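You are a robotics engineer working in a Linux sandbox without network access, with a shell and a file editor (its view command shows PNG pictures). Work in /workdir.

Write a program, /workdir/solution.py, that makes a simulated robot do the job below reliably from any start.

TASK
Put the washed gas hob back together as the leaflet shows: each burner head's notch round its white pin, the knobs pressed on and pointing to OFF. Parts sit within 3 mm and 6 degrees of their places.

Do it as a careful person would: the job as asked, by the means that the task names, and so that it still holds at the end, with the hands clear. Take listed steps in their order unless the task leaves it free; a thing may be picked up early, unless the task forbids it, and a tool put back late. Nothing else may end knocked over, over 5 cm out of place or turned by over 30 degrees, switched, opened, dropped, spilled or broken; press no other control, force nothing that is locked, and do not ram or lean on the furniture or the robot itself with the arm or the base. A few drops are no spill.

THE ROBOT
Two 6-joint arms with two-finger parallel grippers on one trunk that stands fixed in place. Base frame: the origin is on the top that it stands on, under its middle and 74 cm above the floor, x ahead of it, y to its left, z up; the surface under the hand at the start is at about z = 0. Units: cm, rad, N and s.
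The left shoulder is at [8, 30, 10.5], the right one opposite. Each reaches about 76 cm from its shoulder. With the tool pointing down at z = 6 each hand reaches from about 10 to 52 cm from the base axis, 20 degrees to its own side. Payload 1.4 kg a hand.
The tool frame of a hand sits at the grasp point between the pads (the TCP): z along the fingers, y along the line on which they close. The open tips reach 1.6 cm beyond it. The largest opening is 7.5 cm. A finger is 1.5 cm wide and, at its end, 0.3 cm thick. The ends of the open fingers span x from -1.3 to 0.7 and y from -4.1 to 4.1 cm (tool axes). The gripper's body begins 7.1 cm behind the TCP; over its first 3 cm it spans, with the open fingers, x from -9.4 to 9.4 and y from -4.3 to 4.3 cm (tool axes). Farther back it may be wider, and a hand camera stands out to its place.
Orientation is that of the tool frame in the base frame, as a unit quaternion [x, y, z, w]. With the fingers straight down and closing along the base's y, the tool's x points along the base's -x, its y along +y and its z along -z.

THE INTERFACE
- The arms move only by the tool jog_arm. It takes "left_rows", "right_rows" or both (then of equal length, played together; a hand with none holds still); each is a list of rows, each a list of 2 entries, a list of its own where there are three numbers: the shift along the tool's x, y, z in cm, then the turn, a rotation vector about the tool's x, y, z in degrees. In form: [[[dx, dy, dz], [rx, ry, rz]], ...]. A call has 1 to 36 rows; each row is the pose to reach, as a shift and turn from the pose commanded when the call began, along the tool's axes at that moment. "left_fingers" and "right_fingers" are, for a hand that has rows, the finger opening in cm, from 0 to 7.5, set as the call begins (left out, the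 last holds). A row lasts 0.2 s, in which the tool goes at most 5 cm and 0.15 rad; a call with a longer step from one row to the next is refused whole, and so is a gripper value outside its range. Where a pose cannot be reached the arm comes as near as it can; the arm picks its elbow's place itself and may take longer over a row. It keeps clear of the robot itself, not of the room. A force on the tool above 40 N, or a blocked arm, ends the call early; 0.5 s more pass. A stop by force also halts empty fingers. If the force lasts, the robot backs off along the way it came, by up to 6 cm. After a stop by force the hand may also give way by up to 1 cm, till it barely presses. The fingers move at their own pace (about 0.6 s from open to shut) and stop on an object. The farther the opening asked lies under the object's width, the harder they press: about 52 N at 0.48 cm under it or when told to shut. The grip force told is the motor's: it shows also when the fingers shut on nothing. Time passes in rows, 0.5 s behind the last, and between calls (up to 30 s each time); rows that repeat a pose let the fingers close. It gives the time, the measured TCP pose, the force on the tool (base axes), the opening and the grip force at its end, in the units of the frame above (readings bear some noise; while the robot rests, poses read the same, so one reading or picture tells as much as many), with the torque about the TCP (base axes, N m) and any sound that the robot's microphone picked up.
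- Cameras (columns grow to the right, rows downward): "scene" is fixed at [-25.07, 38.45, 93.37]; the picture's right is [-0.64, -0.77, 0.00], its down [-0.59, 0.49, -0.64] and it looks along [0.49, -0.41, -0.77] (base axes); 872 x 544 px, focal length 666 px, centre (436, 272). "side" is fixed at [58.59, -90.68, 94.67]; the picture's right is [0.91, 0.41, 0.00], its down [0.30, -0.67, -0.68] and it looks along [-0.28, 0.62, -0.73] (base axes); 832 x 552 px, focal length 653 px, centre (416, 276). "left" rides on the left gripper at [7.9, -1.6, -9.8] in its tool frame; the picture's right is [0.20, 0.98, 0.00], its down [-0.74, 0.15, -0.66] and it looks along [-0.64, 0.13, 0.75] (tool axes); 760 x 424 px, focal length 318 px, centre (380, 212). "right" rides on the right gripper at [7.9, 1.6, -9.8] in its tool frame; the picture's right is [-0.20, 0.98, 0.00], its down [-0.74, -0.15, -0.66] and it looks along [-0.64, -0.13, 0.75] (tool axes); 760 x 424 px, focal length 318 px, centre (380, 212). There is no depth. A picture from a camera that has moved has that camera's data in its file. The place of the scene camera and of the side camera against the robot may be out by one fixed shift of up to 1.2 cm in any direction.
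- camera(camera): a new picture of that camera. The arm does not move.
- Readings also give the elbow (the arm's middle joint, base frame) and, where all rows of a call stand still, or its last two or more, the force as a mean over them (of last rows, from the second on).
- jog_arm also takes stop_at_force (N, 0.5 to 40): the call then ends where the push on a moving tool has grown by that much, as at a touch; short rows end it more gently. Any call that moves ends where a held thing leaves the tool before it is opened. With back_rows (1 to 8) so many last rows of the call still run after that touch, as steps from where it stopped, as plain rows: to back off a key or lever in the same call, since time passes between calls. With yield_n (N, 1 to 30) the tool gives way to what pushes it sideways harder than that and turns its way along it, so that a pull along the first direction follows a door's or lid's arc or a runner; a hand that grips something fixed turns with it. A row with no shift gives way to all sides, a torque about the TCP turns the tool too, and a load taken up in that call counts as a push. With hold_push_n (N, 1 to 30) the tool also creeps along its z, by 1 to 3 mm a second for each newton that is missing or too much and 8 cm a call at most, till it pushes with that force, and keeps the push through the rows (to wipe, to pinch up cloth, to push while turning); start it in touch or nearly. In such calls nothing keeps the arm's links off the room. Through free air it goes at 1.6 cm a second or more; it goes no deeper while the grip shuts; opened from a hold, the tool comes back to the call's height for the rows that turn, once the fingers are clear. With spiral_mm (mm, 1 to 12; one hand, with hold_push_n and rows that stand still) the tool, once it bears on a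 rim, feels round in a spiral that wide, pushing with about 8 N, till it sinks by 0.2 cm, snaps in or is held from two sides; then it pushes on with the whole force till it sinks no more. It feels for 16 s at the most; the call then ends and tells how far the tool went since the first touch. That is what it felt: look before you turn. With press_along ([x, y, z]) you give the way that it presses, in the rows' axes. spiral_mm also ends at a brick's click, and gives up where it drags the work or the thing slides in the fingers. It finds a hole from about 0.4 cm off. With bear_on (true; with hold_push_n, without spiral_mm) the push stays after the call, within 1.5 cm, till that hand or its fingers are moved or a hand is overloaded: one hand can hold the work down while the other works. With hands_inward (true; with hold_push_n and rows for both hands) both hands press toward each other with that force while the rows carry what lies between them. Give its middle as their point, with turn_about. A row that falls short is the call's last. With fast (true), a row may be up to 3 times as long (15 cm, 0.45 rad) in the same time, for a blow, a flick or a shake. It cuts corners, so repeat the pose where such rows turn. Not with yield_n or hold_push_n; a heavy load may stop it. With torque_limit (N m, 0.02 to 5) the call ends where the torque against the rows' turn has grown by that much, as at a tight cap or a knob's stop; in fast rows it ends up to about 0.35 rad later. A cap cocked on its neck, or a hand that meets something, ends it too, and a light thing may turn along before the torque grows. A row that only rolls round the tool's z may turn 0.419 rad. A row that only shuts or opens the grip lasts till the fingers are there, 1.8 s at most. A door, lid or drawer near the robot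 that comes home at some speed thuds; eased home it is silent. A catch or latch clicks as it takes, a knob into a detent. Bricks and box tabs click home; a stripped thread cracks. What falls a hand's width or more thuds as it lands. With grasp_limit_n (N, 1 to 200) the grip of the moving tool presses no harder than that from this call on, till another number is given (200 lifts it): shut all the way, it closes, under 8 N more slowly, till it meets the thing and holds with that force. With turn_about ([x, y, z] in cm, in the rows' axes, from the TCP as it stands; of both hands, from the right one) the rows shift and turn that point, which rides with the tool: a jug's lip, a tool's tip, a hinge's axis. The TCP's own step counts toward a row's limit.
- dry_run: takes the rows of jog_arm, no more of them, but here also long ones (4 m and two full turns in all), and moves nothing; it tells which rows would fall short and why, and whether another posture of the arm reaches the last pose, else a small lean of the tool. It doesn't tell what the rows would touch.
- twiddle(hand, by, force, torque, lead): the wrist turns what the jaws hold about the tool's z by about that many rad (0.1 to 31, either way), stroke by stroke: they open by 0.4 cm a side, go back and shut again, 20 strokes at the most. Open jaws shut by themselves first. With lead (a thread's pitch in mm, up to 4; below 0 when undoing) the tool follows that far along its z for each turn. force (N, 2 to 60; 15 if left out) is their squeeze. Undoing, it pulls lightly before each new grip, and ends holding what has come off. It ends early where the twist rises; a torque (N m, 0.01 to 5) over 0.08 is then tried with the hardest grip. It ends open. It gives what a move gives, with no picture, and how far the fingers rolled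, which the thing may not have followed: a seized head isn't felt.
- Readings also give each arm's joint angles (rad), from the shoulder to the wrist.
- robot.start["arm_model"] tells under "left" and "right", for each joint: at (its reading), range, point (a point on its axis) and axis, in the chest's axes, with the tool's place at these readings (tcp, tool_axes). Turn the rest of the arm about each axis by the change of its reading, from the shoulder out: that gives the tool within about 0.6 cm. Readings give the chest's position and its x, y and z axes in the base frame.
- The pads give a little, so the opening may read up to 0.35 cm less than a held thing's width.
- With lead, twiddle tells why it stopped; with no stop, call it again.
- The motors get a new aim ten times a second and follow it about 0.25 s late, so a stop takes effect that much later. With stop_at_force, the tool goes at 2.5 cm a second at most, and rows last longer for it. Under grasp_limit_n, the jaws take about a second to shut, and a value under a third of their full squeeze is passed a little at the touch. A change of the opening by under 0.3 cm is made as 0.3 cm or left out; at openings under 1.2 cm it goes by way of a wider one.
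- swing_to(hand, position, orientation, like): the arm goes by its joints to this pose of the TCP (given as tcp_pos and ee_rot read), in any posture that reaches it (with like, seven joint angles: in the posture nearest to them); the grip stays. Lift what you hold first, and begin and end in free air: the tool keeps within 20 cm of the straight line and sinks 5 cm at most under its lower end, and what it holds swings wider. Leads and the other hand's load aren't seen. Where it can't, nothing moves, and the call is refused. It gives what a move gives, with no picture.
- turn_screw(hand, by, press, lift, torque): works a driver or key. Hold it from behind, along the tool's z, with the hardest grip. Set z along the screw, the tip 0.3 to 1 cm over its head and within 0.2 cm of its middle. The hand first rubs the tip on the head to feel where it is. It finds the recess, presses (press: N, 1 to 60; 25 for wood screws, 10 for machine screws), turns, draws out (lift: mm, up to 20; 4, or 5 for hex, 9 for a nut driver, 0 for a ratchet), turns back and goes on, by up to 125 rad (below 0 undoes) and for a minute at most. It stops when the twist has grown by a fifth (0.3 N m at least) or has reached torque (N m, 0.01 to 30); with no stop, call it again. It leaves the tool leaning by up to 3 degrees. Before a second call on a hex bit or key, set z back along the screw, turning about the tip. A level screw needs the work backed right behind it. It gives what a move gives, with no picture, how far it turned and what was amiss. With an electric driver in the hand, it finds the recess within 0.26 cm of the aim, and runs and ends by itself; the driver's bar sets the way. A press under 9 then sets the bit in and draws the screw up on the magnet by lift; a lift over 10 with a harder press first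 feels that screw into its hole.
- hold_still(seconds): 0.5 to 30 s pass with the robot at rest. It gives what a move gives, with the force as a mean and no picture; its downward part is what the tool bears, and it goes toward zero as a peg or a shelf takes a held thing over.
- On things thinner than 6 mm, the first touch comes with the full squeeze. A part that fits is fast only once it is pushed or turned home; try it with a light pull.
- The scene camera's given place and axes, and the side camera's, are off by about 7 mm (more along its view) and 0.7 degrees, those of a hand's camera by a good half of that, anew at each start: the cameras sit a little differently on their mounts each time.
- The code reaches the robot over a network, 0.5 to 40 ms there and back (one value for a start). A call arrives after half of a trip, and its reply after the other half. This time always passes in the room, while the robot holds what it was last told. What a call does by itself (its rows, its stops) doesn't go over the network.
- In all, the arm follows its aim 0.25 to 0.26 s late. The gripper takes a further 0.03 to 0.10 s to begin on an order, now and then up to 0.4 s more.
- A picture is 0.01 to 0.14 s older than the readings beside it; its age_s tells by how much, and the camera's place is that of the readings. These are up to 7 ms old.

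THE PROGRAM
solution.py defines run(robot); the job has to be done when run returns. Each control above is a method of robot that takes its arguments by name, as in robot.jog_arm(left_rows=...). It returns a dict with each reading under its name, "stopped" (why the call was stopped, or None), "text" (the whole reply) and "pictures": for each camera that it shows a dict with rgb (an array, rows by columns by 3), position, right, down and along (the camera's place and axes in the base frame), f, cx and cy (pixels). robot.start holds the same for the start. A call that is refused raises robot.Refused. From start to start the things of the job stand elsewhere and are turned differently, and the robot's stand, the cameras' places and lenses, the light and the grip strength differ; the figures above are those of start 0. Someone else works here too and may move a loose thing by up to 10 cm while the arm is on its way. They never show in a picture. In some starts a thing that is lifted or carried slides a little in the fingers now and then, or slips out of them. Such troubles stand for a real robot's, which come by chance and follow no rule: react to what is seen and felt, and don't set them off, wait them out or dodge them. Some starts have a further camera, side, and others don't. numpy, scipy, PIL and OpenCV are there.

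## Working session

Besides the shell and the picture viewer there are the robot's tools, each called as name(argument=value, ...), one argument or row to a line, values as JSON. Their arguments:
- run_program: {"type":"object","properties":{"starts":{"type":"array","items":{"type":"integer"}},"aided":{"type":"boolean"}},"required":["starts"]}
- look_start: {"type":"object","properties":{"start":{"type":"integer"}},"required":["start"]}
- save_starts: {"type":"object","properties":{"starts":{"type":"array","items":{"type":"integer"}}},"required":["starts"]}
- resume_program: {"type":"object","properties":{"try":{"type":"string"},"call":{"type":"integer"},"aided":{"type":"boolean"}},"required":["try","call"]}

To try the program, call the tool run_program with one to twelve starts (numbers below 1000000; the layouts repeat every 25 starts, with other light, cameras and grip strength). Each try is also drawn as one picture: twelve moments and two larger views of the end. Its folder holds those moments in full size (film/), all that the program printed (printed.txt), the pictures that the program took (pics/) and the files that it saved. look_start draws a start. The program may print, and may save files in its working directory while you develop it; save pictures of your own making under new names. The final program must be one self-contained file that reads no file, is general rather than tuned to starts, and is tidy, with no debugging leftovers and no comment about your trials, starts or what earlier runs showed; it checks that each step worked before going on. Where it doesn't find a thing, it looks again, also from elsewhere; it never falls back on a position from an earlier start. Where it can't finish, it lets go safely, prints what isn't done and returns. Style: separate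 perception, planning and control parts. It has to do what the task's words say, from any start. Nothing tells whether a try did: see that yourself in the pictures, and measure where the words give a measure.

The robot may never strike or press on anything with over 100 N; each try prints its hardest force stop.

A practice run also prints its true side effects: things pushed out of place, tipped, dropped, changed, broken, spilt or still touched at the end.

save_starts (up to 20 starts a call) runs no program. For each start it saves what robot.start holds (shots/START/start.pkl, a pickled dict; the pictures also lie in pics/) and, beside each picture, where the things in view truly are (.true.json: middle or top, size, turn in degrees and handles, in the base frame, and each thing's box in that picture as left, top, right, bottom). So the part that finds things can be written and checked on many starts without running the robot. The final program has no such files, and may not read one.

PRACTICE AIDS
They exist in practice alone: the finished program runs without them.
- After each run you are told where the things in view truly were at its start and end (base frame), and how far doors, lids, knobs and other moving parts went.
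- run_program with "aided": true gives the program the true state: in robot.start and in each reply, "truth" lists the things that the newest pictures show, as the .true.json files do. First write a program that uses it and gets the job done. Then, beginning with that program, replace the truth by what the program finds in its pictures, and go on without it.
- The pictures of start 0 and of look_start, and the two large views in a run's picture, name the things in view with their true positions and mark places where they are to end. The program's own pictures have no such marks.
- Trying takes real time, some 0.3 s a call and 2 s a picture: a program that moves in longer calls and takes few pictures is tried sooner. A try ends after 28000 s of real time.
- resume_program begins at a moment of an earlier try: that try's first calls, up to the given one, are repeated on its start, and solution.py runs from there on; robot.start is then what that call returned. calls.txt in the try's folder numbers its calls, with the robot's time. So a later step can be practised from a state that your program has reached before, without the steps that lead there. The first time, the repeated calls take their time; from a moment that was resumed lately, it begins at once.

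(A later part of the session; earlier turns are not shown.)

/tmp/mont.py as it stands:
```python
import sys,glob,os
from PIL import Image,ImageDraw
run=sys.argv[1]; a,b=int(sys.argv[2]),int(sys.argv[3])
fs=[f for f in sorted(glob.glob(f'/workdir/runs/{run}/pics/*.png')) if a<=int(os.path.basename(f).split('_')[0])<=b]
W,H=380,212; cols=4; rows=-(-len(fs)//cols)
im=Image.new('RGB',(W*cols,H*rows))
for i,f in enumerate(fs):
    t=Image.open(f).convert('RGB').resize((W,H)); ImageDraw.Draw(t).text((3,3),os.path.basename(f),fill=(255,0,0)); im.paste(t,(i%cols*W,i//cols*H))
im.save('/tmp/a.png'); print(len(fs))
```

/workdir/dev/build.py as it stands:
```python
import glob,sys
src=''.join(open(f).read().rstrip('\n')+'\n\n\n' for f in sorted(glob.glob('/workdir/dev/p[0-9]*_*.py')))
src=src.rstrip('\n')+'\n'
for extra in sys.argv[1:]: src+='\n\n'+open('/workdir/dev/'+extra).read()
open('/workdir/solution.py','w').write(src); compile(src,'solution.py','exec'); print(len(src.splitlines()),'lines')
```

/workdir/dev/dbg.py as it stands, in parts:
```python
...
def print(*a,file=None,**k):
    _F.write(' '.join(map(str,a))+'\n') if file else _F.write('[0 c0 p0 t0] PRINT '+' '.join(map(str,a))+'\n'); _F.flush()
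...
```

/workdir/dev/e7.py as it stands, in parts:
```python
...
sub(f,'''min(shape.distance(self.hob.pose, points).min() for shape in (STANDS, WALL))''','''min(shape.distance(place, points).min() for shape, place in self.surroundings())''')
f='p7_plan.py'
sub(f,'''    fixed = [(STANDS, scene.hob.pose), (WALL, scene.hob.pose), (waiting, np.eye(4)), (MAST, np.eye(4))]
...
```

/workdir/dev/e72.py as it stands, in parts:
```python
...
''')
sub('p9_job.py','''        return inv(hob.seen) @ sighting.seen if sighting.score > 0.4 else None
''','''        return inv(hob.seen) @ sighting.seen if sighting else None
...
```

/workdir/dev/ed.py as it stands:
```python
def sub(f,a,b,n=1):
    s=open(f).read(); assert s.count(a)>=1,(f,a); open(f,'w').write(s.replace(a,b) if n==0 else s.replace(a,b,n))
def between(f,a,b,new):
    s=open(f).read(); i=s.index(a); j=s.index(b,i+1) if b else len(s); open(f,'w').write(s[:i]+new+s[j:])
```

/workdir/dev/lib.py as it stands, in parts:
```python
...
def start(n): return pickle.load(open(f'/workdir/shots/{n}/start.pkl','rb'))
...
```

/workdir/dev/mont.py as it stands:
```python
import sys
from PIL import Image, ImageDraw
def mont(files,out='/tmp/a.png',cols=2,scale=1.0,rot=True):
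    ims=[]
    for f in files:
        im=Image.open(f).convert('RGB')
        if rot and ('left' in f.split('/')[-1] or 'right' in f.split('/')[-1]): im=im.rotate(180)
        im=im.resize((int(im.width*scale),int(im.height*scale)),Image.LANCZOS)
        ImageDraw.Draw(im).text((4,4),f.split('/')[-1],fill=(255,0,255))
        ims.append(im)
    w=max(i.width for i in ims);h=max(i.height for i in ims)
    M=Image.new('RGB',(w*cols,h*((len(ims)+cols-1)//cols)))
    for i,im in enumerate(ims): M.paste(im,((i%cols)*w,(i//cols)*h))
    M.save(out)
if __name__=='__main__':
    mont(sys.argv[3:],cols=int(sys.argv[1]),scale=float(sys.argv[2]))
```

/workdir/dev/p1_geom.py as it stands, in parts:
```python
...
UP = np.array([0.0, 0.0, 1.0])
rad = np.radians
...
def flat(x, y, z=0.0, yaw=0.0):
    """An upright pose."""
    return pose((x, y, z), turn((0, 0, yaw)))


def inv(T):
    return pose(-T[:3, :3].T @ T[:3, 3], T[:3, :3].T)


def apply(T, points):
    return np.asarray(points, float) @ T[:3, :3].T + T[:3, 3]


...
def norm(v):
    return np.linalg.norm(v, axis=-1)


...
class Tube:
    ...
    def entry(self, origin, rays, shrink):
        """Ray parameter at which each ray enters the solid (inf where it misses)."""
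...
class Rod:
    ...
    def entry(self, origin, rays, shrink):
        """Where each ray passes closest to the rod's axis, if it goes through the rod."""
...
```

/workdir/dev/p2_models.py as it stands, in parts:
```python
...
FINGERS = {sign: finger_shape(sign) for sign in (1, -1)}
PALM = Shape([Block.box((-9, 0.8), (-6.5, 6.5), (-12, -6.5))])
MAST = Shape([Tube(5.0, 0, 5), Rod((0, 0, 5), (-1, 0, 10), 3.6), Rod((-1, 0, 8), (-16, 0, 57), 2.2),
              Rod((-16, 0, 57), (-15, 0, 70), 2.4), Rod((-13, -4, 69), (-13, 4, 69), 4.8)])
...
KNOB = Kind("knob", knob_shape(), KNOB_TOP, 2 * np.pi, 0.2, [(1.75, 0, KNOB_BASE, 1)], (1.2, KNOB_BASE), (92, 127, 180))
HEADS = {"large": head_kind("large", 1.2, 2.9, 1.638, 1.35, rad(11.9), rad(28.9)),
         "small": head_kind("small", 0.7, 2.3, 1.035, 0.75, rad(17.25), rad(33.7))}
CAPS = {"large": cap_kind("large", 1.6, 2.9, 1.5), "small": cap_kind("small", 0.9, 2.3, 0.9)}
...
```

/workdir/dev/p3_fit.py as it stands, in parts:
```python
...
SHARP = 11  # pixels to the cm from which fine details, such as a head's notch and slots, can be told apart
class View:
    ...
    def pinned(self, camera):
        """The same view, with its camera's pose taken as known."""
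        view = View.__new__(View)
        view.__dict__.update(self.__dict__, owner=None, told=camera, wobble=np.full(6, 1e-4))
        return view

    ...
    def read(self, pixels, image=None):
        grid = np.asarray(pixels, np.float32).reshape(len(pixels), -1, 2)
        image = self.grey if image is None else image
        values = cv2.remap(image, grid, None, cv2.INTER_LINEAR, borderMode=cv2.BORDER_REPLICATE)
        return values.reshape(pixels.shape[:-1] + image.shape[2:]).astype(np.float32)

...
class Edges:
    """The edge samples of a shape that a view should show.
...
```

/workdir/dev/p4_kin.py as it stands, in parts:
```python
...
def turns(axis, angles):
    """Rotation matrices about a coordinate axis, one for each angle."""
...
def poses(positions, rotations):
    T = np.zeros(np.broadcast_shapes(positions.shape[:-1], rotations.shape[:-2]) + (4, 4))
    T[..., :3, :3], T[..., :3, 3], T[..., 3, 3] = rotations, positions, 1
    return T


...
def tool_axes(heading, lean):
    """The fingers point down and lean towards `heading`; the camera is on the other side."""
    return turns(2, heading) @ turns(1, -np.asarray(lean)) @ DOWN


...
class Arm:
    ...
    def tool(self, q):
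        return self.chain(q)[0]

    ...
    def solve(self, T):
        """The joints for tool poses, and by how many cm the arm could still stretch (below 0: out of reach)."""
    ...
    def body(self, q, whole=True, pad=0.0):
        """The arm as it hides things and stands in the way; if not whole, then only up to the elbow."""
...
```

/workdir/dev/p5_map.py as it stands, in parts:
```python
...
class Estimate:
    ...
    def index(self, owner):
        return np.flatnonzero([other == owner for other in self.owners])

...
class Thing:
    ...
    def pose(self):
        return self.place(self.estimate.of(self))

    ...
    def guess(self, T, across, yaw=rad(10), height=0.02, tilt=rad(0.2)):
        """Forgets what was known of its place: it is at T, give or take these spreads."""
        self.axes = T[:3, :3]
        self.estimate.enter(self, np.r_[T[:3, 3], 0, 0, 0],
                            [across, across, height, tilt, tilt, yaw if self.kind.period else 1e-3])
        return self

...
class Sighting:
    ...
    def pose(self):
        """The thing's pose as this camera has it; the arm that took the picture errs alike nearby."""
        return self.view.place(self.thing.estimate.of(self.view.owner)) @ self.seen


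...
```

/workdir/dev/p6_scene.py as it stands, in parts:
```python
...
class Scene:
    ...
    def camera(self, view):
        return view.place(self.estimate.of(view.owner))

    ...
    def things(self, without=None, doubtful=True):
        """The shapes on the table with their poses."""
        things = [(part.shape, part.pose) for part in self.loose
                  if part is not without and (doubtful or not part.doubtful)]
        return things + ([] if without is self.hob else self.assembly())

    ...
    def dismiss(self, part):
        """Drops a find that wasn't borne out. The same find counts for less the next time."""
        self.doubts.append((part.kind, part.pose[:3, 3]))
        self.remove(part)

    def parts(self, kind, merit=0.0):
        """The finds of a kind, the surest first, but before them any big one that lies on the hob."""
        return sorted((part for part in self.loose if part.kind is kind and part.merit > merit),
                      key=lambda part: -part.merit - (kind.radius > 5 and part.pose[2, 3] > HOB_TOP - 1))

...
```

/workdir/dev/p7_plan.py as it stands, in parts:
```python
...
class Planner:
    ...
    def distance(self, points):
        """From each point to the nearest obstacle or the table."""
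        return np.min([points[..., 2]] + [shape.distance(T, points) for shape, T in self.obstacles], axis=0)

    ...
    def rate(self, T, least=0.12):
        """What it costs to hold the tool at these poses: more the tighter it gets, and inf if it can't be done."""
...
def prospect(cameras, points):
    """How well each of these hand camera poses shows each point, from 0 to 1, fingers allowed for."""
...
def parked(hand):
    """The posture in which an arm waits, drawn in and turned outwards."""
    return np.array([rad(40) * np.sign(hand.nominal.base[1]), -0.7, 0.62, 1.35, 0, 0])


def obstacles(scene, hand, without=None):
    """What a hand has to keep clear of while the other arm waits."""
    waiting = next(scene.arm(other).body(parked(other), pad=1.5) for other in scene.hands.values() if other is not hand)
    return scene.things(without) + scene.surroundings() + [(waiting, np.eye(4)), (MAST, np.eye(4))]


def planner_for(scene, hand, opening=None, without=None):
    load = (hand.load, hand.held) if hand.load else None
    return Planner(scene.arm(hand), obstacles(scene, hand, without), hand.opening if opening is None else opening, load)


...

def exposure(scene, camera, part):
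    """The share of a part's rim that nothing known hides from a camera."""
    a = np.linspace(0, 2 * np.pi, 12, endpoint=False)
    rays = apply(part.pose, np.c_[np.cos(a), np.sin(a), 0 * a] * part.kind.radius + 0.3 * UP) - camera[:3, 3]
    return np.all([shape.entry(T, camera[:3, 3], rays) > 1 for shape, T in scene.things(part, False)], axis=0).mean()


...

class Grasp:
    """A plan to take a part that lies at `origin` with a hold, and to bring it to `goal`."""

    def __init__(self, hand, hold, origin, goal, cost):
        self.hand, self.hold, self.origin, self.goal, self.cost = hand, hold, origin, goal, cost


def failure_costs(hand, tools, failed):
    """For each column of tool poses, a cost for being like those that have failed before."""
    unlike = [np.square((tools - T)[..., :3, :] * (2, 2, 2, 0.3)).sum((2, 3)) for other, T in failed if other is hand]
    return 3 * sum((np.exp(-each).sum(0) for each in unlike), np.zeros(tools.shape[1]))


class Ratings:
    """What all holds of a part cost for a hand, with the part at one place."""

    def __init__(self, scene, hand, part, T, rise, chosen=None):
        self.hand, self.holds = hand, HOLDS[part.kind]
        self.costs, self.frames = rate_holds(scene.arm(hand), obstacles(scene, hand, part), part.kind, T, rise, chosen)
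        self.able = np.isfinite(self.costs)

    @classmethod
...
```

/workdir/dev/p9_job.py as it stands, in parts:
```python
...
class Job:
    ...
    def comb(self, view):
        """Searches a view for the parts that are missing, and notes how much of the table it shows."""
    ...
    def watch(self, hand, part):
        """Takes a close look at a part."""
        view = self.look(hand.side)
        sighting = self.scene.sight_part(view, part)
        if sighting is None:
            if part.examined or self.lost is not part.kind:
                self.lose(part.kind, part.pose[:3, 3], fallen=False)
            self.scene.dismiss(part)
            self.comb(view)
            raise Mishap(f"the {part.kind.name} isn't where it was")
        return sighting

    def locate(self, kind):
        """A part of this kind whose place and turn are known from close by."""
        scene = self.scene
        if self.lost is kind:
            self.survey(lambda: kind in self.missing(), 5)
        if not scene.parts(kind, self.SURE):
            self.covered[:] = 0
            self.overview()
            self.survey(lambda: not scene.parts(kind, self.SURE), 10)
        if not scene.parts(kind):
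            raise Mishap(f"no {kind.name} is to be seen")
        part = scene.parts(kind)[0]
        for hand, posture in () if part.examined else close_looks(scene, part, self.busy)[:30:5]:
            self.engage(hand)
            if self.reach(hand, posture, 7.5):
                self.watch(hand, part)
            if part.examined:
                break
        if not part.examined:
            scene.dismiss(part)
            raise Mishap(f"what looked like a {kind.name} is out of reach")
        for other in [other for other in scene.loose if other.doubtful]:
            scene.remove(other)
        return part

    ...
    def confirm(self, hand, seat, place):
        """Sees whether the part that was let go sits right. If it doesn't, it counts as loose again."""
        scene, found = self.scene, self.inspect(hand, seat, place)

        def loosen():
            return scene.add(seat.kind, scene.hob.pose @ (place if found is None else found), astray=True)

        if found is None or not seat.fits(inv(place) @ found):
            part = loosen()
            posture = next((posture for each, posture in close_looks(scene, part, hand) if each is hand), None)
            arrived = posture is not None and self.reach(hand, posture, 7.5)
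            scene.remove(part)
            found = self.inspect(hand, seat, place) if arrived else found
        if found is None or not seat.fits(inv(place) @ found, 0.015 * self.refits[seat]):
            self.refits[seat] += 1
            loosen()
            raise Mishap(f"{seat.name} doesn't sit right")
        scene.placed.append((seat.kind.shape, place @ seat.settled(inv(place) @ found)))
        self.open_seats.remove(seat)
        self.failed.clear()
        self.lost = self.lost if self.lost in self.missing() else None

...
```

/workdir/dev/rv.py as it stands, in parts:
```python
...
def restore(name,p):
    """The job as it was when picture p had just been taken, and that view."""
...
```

```bash
cd /workdir/dev; cat > s89.py <<'E'
# how much of a part near an arm's foot the best close look shows
from rv import *
import time
res=[]; t0=time.time()
for name,p in (('029_start58',30),('036_start186',30)):
    j,v=restore(name,p); sc=j.scene
    for kind in (HEADS['small'],KNOB,CAPS['large']):
        part=(sc.parts(kind) or [None])[0]
        if part is None: continue
        h0=j.hands[1] if '58' in name else j.hands[0]
        for r in (8.5,10,12,15,20):
            for a in (-60,-30,0,30,60):
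                U=flat(*(h0.nominal.base[:2]+r*np.array([np.cos(rad(a)),np.sin(rad(a))])),0,0.3)
                pts=apply(U,kind.shape.samples[:,:3]); things=obstacles(sc,h0,part)+[(sc.arm(h0).body(parked(h0)),np.eye(4))]
                if min(sh.distance(P,pts).min() for sh,P in things)<0.5: continue
                part.guess(U,0.5)
                try: looks=close_looks(sc,part,h0,[])
                except TypeError: looks=close_looks(sc,part,h0)
                if not looks: res.append((r,a,kind.name,-1,0)); continue
                h,q=looks[0]; cam=sc.arm(h).tool(q)@h.mount
                vv=v.pinned(cam); vv.blockers=[(s,inv(h.mount)@pose((0,sg*3.75,0))) for sg,s in FINGERS.items()]+[(PALM,inv(h.mount))]+[(sc.arm(h).body(q,whole=False),inv(cam))]
                e=Edges(vv,kind.shape,inv(cam)@U,[(s,inv(cam)@T) for s,T in sc.things(part,False)])
                res.append((r,a,kind.name,len(e.at)/max(1,e.total),vv.f/(inv(cam)@U)[2,3]))
sh=np.array([x[3] for x in res]); print(len(res),'none',(sh<0).sum(),'<.5',((sh>=0)&(sh<.5)).sum(),'<.75',((sh>=0)&(sh<.75)).sum(),'unsharp',sum(0<x[4]<SHARP for x in res),'t %.0f'%(time.time()-t0))
print([(r,a,n[:7],round(s,2),round(float(f),1)) for r,a,n,s,f in res if s<.75 or f<SHARP])
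E
./py s89.py
cat > e74.py <<'E'
from ed import *
between('p7_plan.py','def exposure(','class Grasp:','''def exposure(scene, part, hand, posture):
    """The share of a part's rim that neither the things nor the arm itself hide from a hand's camera."""
    arm, a = scene.arm(hand), np.linspace(0, 2 * np.pi, 12, endpoint=False)
    eye = (arm.tool(posture) @ hand.mount)[:3, 3]
    rays = apply(part.pose, np.c_[np.cos(a), np.sin(a), 0 * a] * part.kind.radius + 0.3 * UP) - eye
    hiding = scene.things(part, False) + [(arm.body(posture, whole=False), np.eye(4)), (MAST, np.eye(4))]
    return np.all([shape.entry(T, eye, rays) > 1 for shape, T in hiding], axis=0).mean()


def failure_costs(hand, tools, failed):
    """For each column of tool poses, a cost for being like those that have failed before."""
    unlike = [np.square((tools - T)[..., :3, :] * (2, 2, 2, 0.3)).sum((2, 3)) for other, T in failed if other is hand]
    return 3 * sum((np.exp(-each).sum(0) for each in unlike), np.zeros(tools.shape[1]))


def close_looks(scene, part, busy, failed):
    """Hands and postures to look at a part from close by, the best first. `busy` is the hand last in use."""
    grid = itertools.product(rad(range(0, 360, 20)), rad(range(-20, 51, 10)), (0, 3.5, 7, 11, 15), (9, 11.5, 15))
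    heading, lean, short, z = np.array(list(grid)).T
    middle, options = part.pose[:3, 3], []
    rim = middle + turns(2, rad(range(0, 360, 60)))[:, 0] * (part.kind.radius + 1)
    tools = poses(middle + np.c_[-short * np.cos(heading), -short * np.sin(heading), z], tool_axes(heading, lean))
    for hand in scene.hands.values():
        planner, cameras = planner_for(scene, hand, 7.5), tools @ hand.mount
        postures, worth = planner.arm.solve(tools)[0], prospect(cameras, np.r_[rim, [middle] * 3]).mean(1)
        costs = planner.rate(tools, least=1.5) + (hand is not busy) + 0.15 * norm(postures - hand.q)
        costs += np.where(worth > 0.3, 6 * (1 - worth) + 0.3 * norm(cameras[:, :3, 3] - middle), np.inf)
        costs += failure_costs(hand, tools[None], failed)
        options += [(costs[i] + 6 * (1 - exposure(scene, part, hand, postures[i])), hand, postures[i])
                    for i in np.argsort(costs)[:40] if np.isfinite(costs[i])]
    return [option[1:] for option in sorted(options, key=lambda option: option[0])]


''')
s=open('p7_plan.py').read()
i=s.rindex('def failure_costs('); k=s.index('class Ratings:')
open('p7_plan.py','w').write(s[:i]+s[k:])
sub('p9_job.py','close_looks(scene, part, self.busy)[:30:5]','close_looks(scene, part, self.busy, self.failed)[:30:5]',1)
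sub('p9_job.py','for each, posture in close_looks(scene, part, hand) if each is hand), None)','for each, posture in close_looks(scene, part, hand, ()) if each is hand), None)',1)
sub('p9_job.py','''            self.scene.dismiss(part)
            self.comb(view)
''','''            self.scene.dismiss(part)
            self.failed.append((hand, self.scene.arm(hand).tool(hand.q)))
            self.comb(view)
''',1)
E
cat ed.py; ./py e74.py; diff bak/v14/p7_plan.py p7_plan.py; diff bak/v14/p9_job.py p9_job.py; ./py s89.py
```

```text
85 none 0 <.5 13 <.75 15 unsharp 0 t 14
[(8.5, -30, 'small b', 0.28, 14.2), (8.5, 0, 'small b', 0.35, 14.2), (8.5, 30, 'small b', 0.46, 14.2), (8.5, -30, 'knob', 0.33, 14.2), (8.5, 0, 'knob', 0.48, 14.2), (8.5, 30, 'knob', 0.54, 14.2), (8.5, 0, 'large b', 0.35, 14.2), (8.5, 30, 'large b', 0.39, 14.2), (10, 30, 'large b', 0.62, 16.5), (8.5, 0, 'small b', 0.34, 15.1), (8.5, 30, 'small b', 0.22, 16.1), (8.5, 0, 'knob', 0.39, 15.1), (8.5, 30, 'knob', 0.17, 16.1), (8.5, 0, 'large b', 0.36, 15.1), (8.5, 30, 'large b', 0.33, 16.1)]
def sub(f,a,b,n=1):
    s=open(f).read(); assert s.count(a)>=1,(f,a); open(f,'w').write(s.replace(a,b) if n==0 else s.replace(a,b,n))
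def between(f,a,b,new):
    s=open(f).read(); i=s.index(a); j=s.index(b,i+1) if b else len(s); open(f,'w').write(s[:i]+new+s[j:])
290,294c290,296
< def exposure(scene, camera, part):
<     """The share of a part's rim that nothing known hides from a camera."""
<     a = np.linspace(0, 2 * np.pi, 12, endpoint=False)
<     rays = apply(part.pose, np.c_[np.cos(a), np.sin(a), 0 * a] * part.kind.radius + 0.3 * UP) - camera[:3, 3]
<     return np.all([shape.entry(T, camera[:3, 3], rays) > 1 for shape, T in scene.things(part, False)], axis=0).mean()
---
> def exposure(scene, part, hand, posture):
>     """The share of a part's rim that neither the things nor the arm itself hide from a hand's camera."""
>     arm, a = scene.arm(hand), np.linspace(0, 2 * np.pi, 12, endpoint=False)
>     eye = (arm.tool(posture) @ hand.mount)[:3, 3]
>     rays = apply(part.pose, np.c_[np.cos(a), np.sin(a), 0 * a] * part.kind.radius + 0.3 * UP) - eye
>     hiding = scene.things(part, False) + [(arm.body(posture, whole=False), np.eye(4)), (MAST, np.eye(4))]
>     return np.all([shape.entry(T, eye, rays) > 1 for shape, T in hiding], axis=0).mean()
297c299,305
< def close_looks(scene, part, busy):
---
> def failure_costs(hand, tools, failed):
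>     """For each column of tool poses, a cost for being like those that have failed before."""
>     unlike = [np.square((tools - T)[..., :3, :] * (2, 2, 2, 0.3)).sum((2, 3)) for other, T in failed if other is hand]
>     return 3 * sum((np.exp(-each).sum(0) for each in unlike), np.zeros(tools.shape[1]))
> 
> 
> def close_looks(scene, part, busy, failed):
309,310c317,319
<         options += [(costs[i] + 6 * (1 - exposure(scene, cameras[i], part)), hand, postures[i])
<                     for i in np.argsort(costs)[:25] if np.isfinite(costs[i])]
---
>         costs += failure_costs(hand, tools[None], failed)
>         options += [(costs[i] + 6 * (1 - exposure(scene, part, hand, postures[i])), hand, postures[i])
>                     for i in np.argsort(costs)[:40] if np.isfinite(costs[i])]
319,324d327
< 
< 
< def failure_costs(hand, tools, failed):
<     """For each column of tool poses, a cost for being like those that have failed before."""
<     unlike = [np.square((tools - T)[..., :3, :] * (2, 2, 2, 0.3)).sum((2, 3)) for other, T in failed if other is hand]
<     return 3 * sum((np.exp(-each).sum(0) for each in unlike), np.zeros(tools.shape[1]))
168a169
>             self.failed.append((hand, self.scene.arm(hand).tool(hand.q)))
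185c186
<         for hand, posture in () if part.examined else close_looks(scene, part, self.busy)[:30:5]:
---
>         for hand, posture in () if part.examined else close_looks(scene, part, self.busy, self.failed)[:30:5]:
384c385
<             posture = next((posture for each, posture in close_looks(scene, part, hand) if each is hand), None)
---
>             posture = next((posture for each, posture in close_looks(scene, part, hand, ()) if each is hand), None)
85 none 0 <.5 0 <.75 2 unsharp 0 t 20
[(8.5, -30, 'small b', 0.58, 15.2), (8.5, -30, 'knob', 0.65, 15.2)]
```

```bash
cd /workdir/dev; (timeout 570 ./py s64.py 0 > /tmp/m0.txt 2>&1 &) ; timeout 570 ./py s64.py 1 > /tmp/m1.txt 2>&1; sleep 5; cat /tmp/m0.txt /tmp/m1.txt | cut -c1-170 | head -50
```

```text
16 small burner head [ 61.82 -47.42] -> [ 70.32 -50.94] base 67.6 hob 33.1 leaf 27.6 part 8.9 take inf
16 small burner head [ 61.82 -47.42] -> [ 67.7  -40.52] base 62.6 hob 23.8 leaf 18.4 part 3.8 take inf
16 pan support [ 78.67 -31.15] -> [ 81.89 -22.62] base 76.3 hob 16.6 leaf 11.2 part 9.2 take inf
16 pan support [ 78.67 -31.15] -> [ 81.  -39.7] base 75.6 hob 28.1 leaf 22.6 part 18.1 take inf
16 pan support [ 78.67 -31.15] -> [ 85.37 -31.47] base 79.4 hob 25.3 leaf 19.9 part 11.9 take inf
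18 pan support [44.23 87.97] -> [53.01 89.96] base 76.2 hob 24.9 leaf 9.0 part 47.3 take inf
18 pan support [44.23 87.97] -> [45.08 97.22] base 77.8 hob 32.2 leaf 16.3 part 43.0 take inf
20 knob [ 17.98 -37.82] -> [ 13.11 -34.64] base 8.5 hob 12.2 leaf 36.1 part 99.0 take inf
454 8
11 small burner head [16.12 21.47] -> [11.03 24.45] base 7.5 hob 12.8 leaf 39.2 part 9.0 take inf
17 pan support [40.76 90.02] -> [46.24 92.91] base 74.7 hob 28.3 leaf 17.8 part 8.4 take inf
17 pan support [40.76 90.02] -> [39.46 97.54] base 75.4 hob 32.9 leaf 22.4 part 8.8 take inf
434 3
```

```bash
cd /workdir/dev; python3 /tmp/mont.py 039_start314 150 235
```

```text
23
```

View /tmp/a.png

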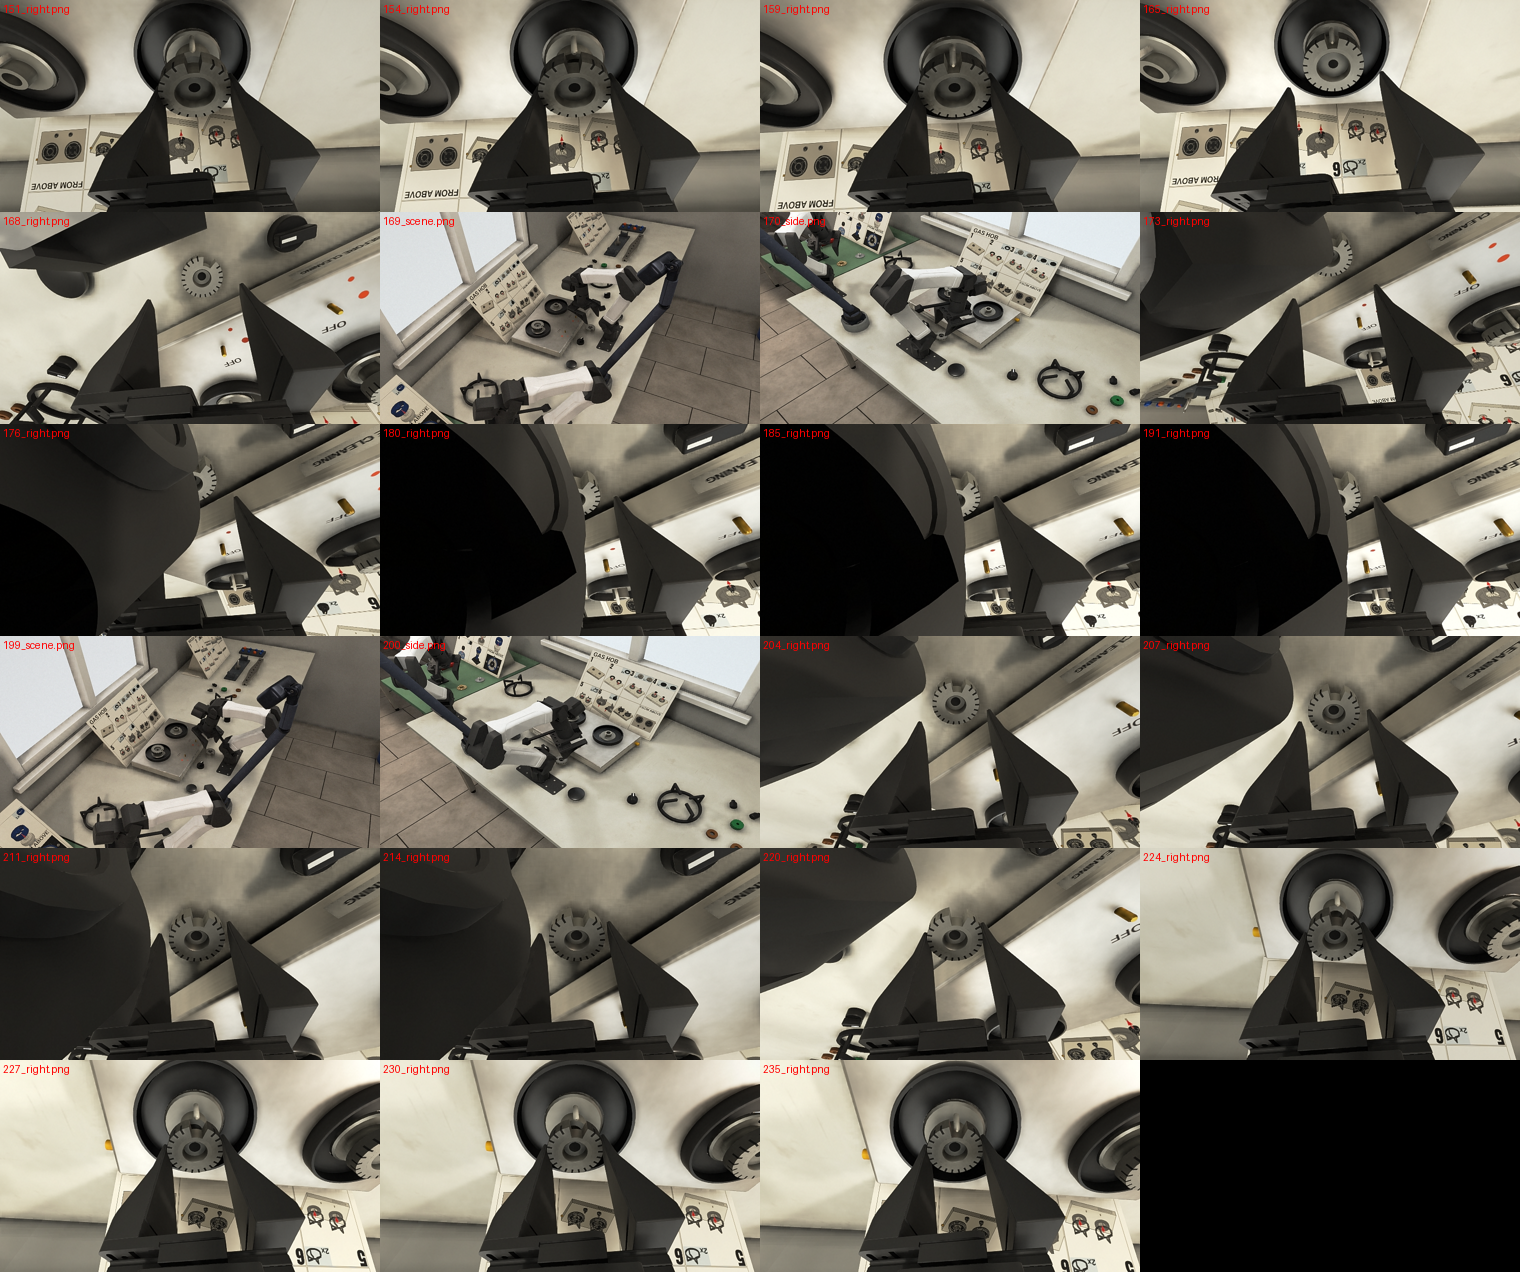

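```bash
cd /workdir; sed -n 168,196p runs/039_start314/calls.txt | tr '\n' ';'; cat > solution.py <<'E'
def run(robot):
    print(robot.start["text"][:1500])
    print(robot.hold_still(seconds=1.0)["text"][:900])
    for name in ("side", "scene", "left"):
        robot.camera(camera=name)
E
```

```text
168 247.3 s swing_to;169 248.9 s jog_arm;170 249.1 s camera;171 249.1 s camera;172 252.5 s jog_arm;173 252.6 s dry_run;174 254.1 s jog_arm;175 254.1 s camera;176 254.4 s dry_run;177 259.1 s jog_arm;178 259.1 s camera;179 259.4 s dry_run;180 264.2 s jog_arm;181 264.2 s camera;182 264.5 s dry_run;183 268.2 s jog_arm;184 268.2 s camera;185 268.6 s dry_run;186 272.3 s jog_arm;187 273.7 s jog_arm;188 274.4 s jog_arm;189 276.0 s jog_arm;190 276.0 s camera;191 276.5 s dry_run;192 279.6 s jog_arm;193 279.7 s camera;194 280.3 s dry_run;195 284.6 s jog_arm;196 284.6 s camera;
```

```bash
cd /workdir/runs/039_start314; paste <(grep camera calls.txt | awk '{print $1,$2}') <(ls pics/*.png | xargs -n1 basename | grep -v '^000' | sort -n) | sed -n 40,58p; sed -n 140,169p calls.txt | tr '\n' ';'
```

```text
132 212.1	159_right.png
137 219.9	165_right.png
140 224.3	168_right.png
141 226.4	169_scene.png
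142 226.4	170_side.png
145 230.3	173_right.png
148 235.4	176_right.png
151 240.5	180_right.png
156 242.0	185_right.png
162 244.4	191_right.png
170 249.1	199_scene.png
171 249.1	200_side.png
175 254.1	204_right.png
178 259.1	207_right.png
181 264.2	211_right.png
184 268.2	214_right.png
190 276.0	220_right.png
193 279.7	224_right.png
196 284.6	227_right.png
140 224.3 s camera;141 226.4 s camera;142 226.4 s camera;143 228.5 s dry_run;144 230.2 s jog_arm;145 230.3 s camera;146 230.5 s dry_run;147 235.4 s jog_arm;148 235.4 s camera;149 235.7 s dry_run;150 240.4 s jog_arm;151 240.5 s camera;152 240.8 s dry_run;153 240.9 s dry_run;154 240.9 s dry_run;155 242.0 s jog_arm;156 242.0 s camera;157 243.1 s swing_to;158 243.2 s dry_run;159 243.2 s dry_run;160 243.2 s dry_run;161 244.3 s jog_arm;162 244.4 s camera;163 245.4 s swing_to;164 245.4 s dry_run;165 245.5 s dry_run;166 245.5 s dry_run;167 246.6 s jog_arm;168 247.3 s swing_to;169 248.9 s jog_arm;
```

resume_program(
  try="039_start314",
  call=155,
)

```text
start 314: the program ran to its end; ended at 244 s after 4 calls; force stops 0; side effects: none; picture: runs/040_start314/film.png
truly, at the start (base frame, cm): spill ring middle [37.3, 3.9, 0.9], turned -103.0 degrees; large burner head middle [7.9, -15.1, 1.3], turned -43.0 degrees; large burner cap middle [7.9, -45.4, 0.8], turned -29.0 degrees; pan support middle [41.5, 23.2, 3.1], turned 80.0 degrees; spill ring middle [51.2, -58.5, 0.9], turned 55.0 degrees; small burner head middle [16.4, -30.4, 1.3], turned -140.0 degrees; small burner cap middle [15.0, -5.6, 0.8], turned 37.0 degrees; pan support middle [26.8, -73.2, 3.1], turned -172.0 degrees; hob knob middle [17.2, -20.6, 1.5], turned 167.0 degrees; hob knob middle [18.7, -60.5, 1.5], turned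 -55.0 degrees; hob leaflet middle [58.4, -25.9, 13.3], turned -88.0 degrees; new spray plate middle [34.5, 45.5, 0.8], turned -90.0 degrees; limescaled spray plate middle [23.5, 45.5, 0.8], turned -90.0 degrees; spray head leaflet middle [51.4, 60.5, 13.3], turned -90.0 degrees
truly, at the end (base frame, cm): spill ring middle [37.0, -35.4, 5.9], turned 179.0 degrees; large burner head middle [36.9, -16.5, 7.5], turned -89.0 degrees; large burner cap middle [7.9, -45.4, 0.8], turned -29.0 degrees; pan support middle [41.5, 23.2, 3.1], turned 80.0 degrees; spill ring middle [36.9, -16.6, 5.9], turned 134.0 degrees; small burner head middle [16.4, -30.4, 1.3], turned -140.0 degrees; small burner cap middle [15.0, -5.6, 0.8], turned 37.0 degrees; pan support middle [26.8, -73.2, 3.1], turned -172.0 degrees; hob knob middle [17.2, -20.6, 1.5], turned 167.0 degrees; hob knob middle [18.7, -60.5, 1.5], turned -55.0 degrees; clamping knob middle [13.5, 46.5, 0.9], turned -90.0 degrees; limescaled spray plate middle [23.5, 45.5, 0.8], turned -90.0 degrees; new spray plate middle [34.5, 45.5, 0.8], turned -90.0 degrees; spray guard middle [13.5, 74.0, 1.3], turned -90.0 degrees; hob leaflet middle [58.4, -25.9, 13.3], turned -88.0 degrees; scrap tray middle [31.0, 74.0, 1.3], turned -90.0 degrees
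t: 242.0
left_tcp_pos: [15.15, 37.64, 14.43]
left_ee_rot: [-0.339, 0.928, 0.054, 0.141]
left_contact_force: [0.0, -0.5, 1.0]
left_moment: [0.0, 0.0, 0.03]
left_gripper_width: 7.48
left_finger_force: 0.0
left_joint angles: [-0.691, -0.7, 0.0, 2.189, 1.347, 1.578, 0.009]
left_elbow: [-5.58, 20.4, 30.69]
right_tcp_pos: [16.3, -30.29, 4.74]
right_ee_rot: [0.23, 0.964, -0.022, 0.133]
right_contact_force: [-0.3, -0.8, 1.9]
right_moment: [0.0, 0.06, 0.0]
right_gripper_width: 6.6
right_finger_force: 0.1
right_joint angles: [-0.051, -0.806, 0.0, 2.604, 1.091, 1.662, 0.407]
right_elbow: [-11.0, -29.09, 28.8]
right hand out of reach, approached as far as the arm can: row 3 (row 3: the arm would meet the robot's body; short by 0.4 cm and 0.017 rad)
right joints allow a turn about the tool's z of: [0.0, 0.0]
chest position: [-0.0, -0.01, 10.51]
chest axes: [[1.0, 0.0, 0.0], [0.0, 1.0, 0.0], [0.0, 0.0, 1.0]]
t: 243.5
left_tcp_pos: [15.15, 37.64, 14.43]
left_ee_rot: [-0.339, 0.928, 0.054, 0.141]
left_contact_force: [0.3, -0.2, 0.9]
left_mean force: [0.29, -0.14, -0.07]
left_moment: [0.02, -0.01, 0.01]
left_gripper_width: 7.48
left_finger_force: 0.0
left_joint angles: [-0.691, -0.7, 0.0, 2.189, 1.347, 1.578, 0.009]
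left_elbow: [-5.58, 20.4, 30.69]
right_tcp_pos: [16.29, -30.29, 4.74]
right_ee_rot: [0.23, 0.964, -0.022, 0.133]
right_contact_force: [0.1, 1.6, 1.7]
right_mean force: [0.25, 0.18, 1.31]
right_moment: [-0.01, 0.03, 0.0]
right_gripper_width: 6.6
right_finger_force: 0.0
right_joint angles: [-0.051, -0.806, 0.0, 2.604, 1.091, 1.662, 0.407]
right_elbow: [-11.0, -29.09, 28.8]
chest position: [-0.0, -0.01, 10.51]
chest axes: [[1.0, 0.0, 0.0], [0.0, 1.0, 0.0], [0.0, 0.0, 1.0]]
```

```bash
cd /workdir/dev; python3 build.py; ./py lint.py; mkdir -p bak/v15; cp p*_*.py bak/v15/; cp ../solution.py bak/solution_v15.py; md5sum ../solution.py
```

```text
2749 lines
unused def run 2742
2750 lines; over 120: 0 over 125: 0 max 120
no docstring: ['ring_shape', 'support_shape', 'knob_shape', 'cap_shape', '_take', 'overview']
849bb3734cda5febfdc0686609a25b94  ../solution.py
```

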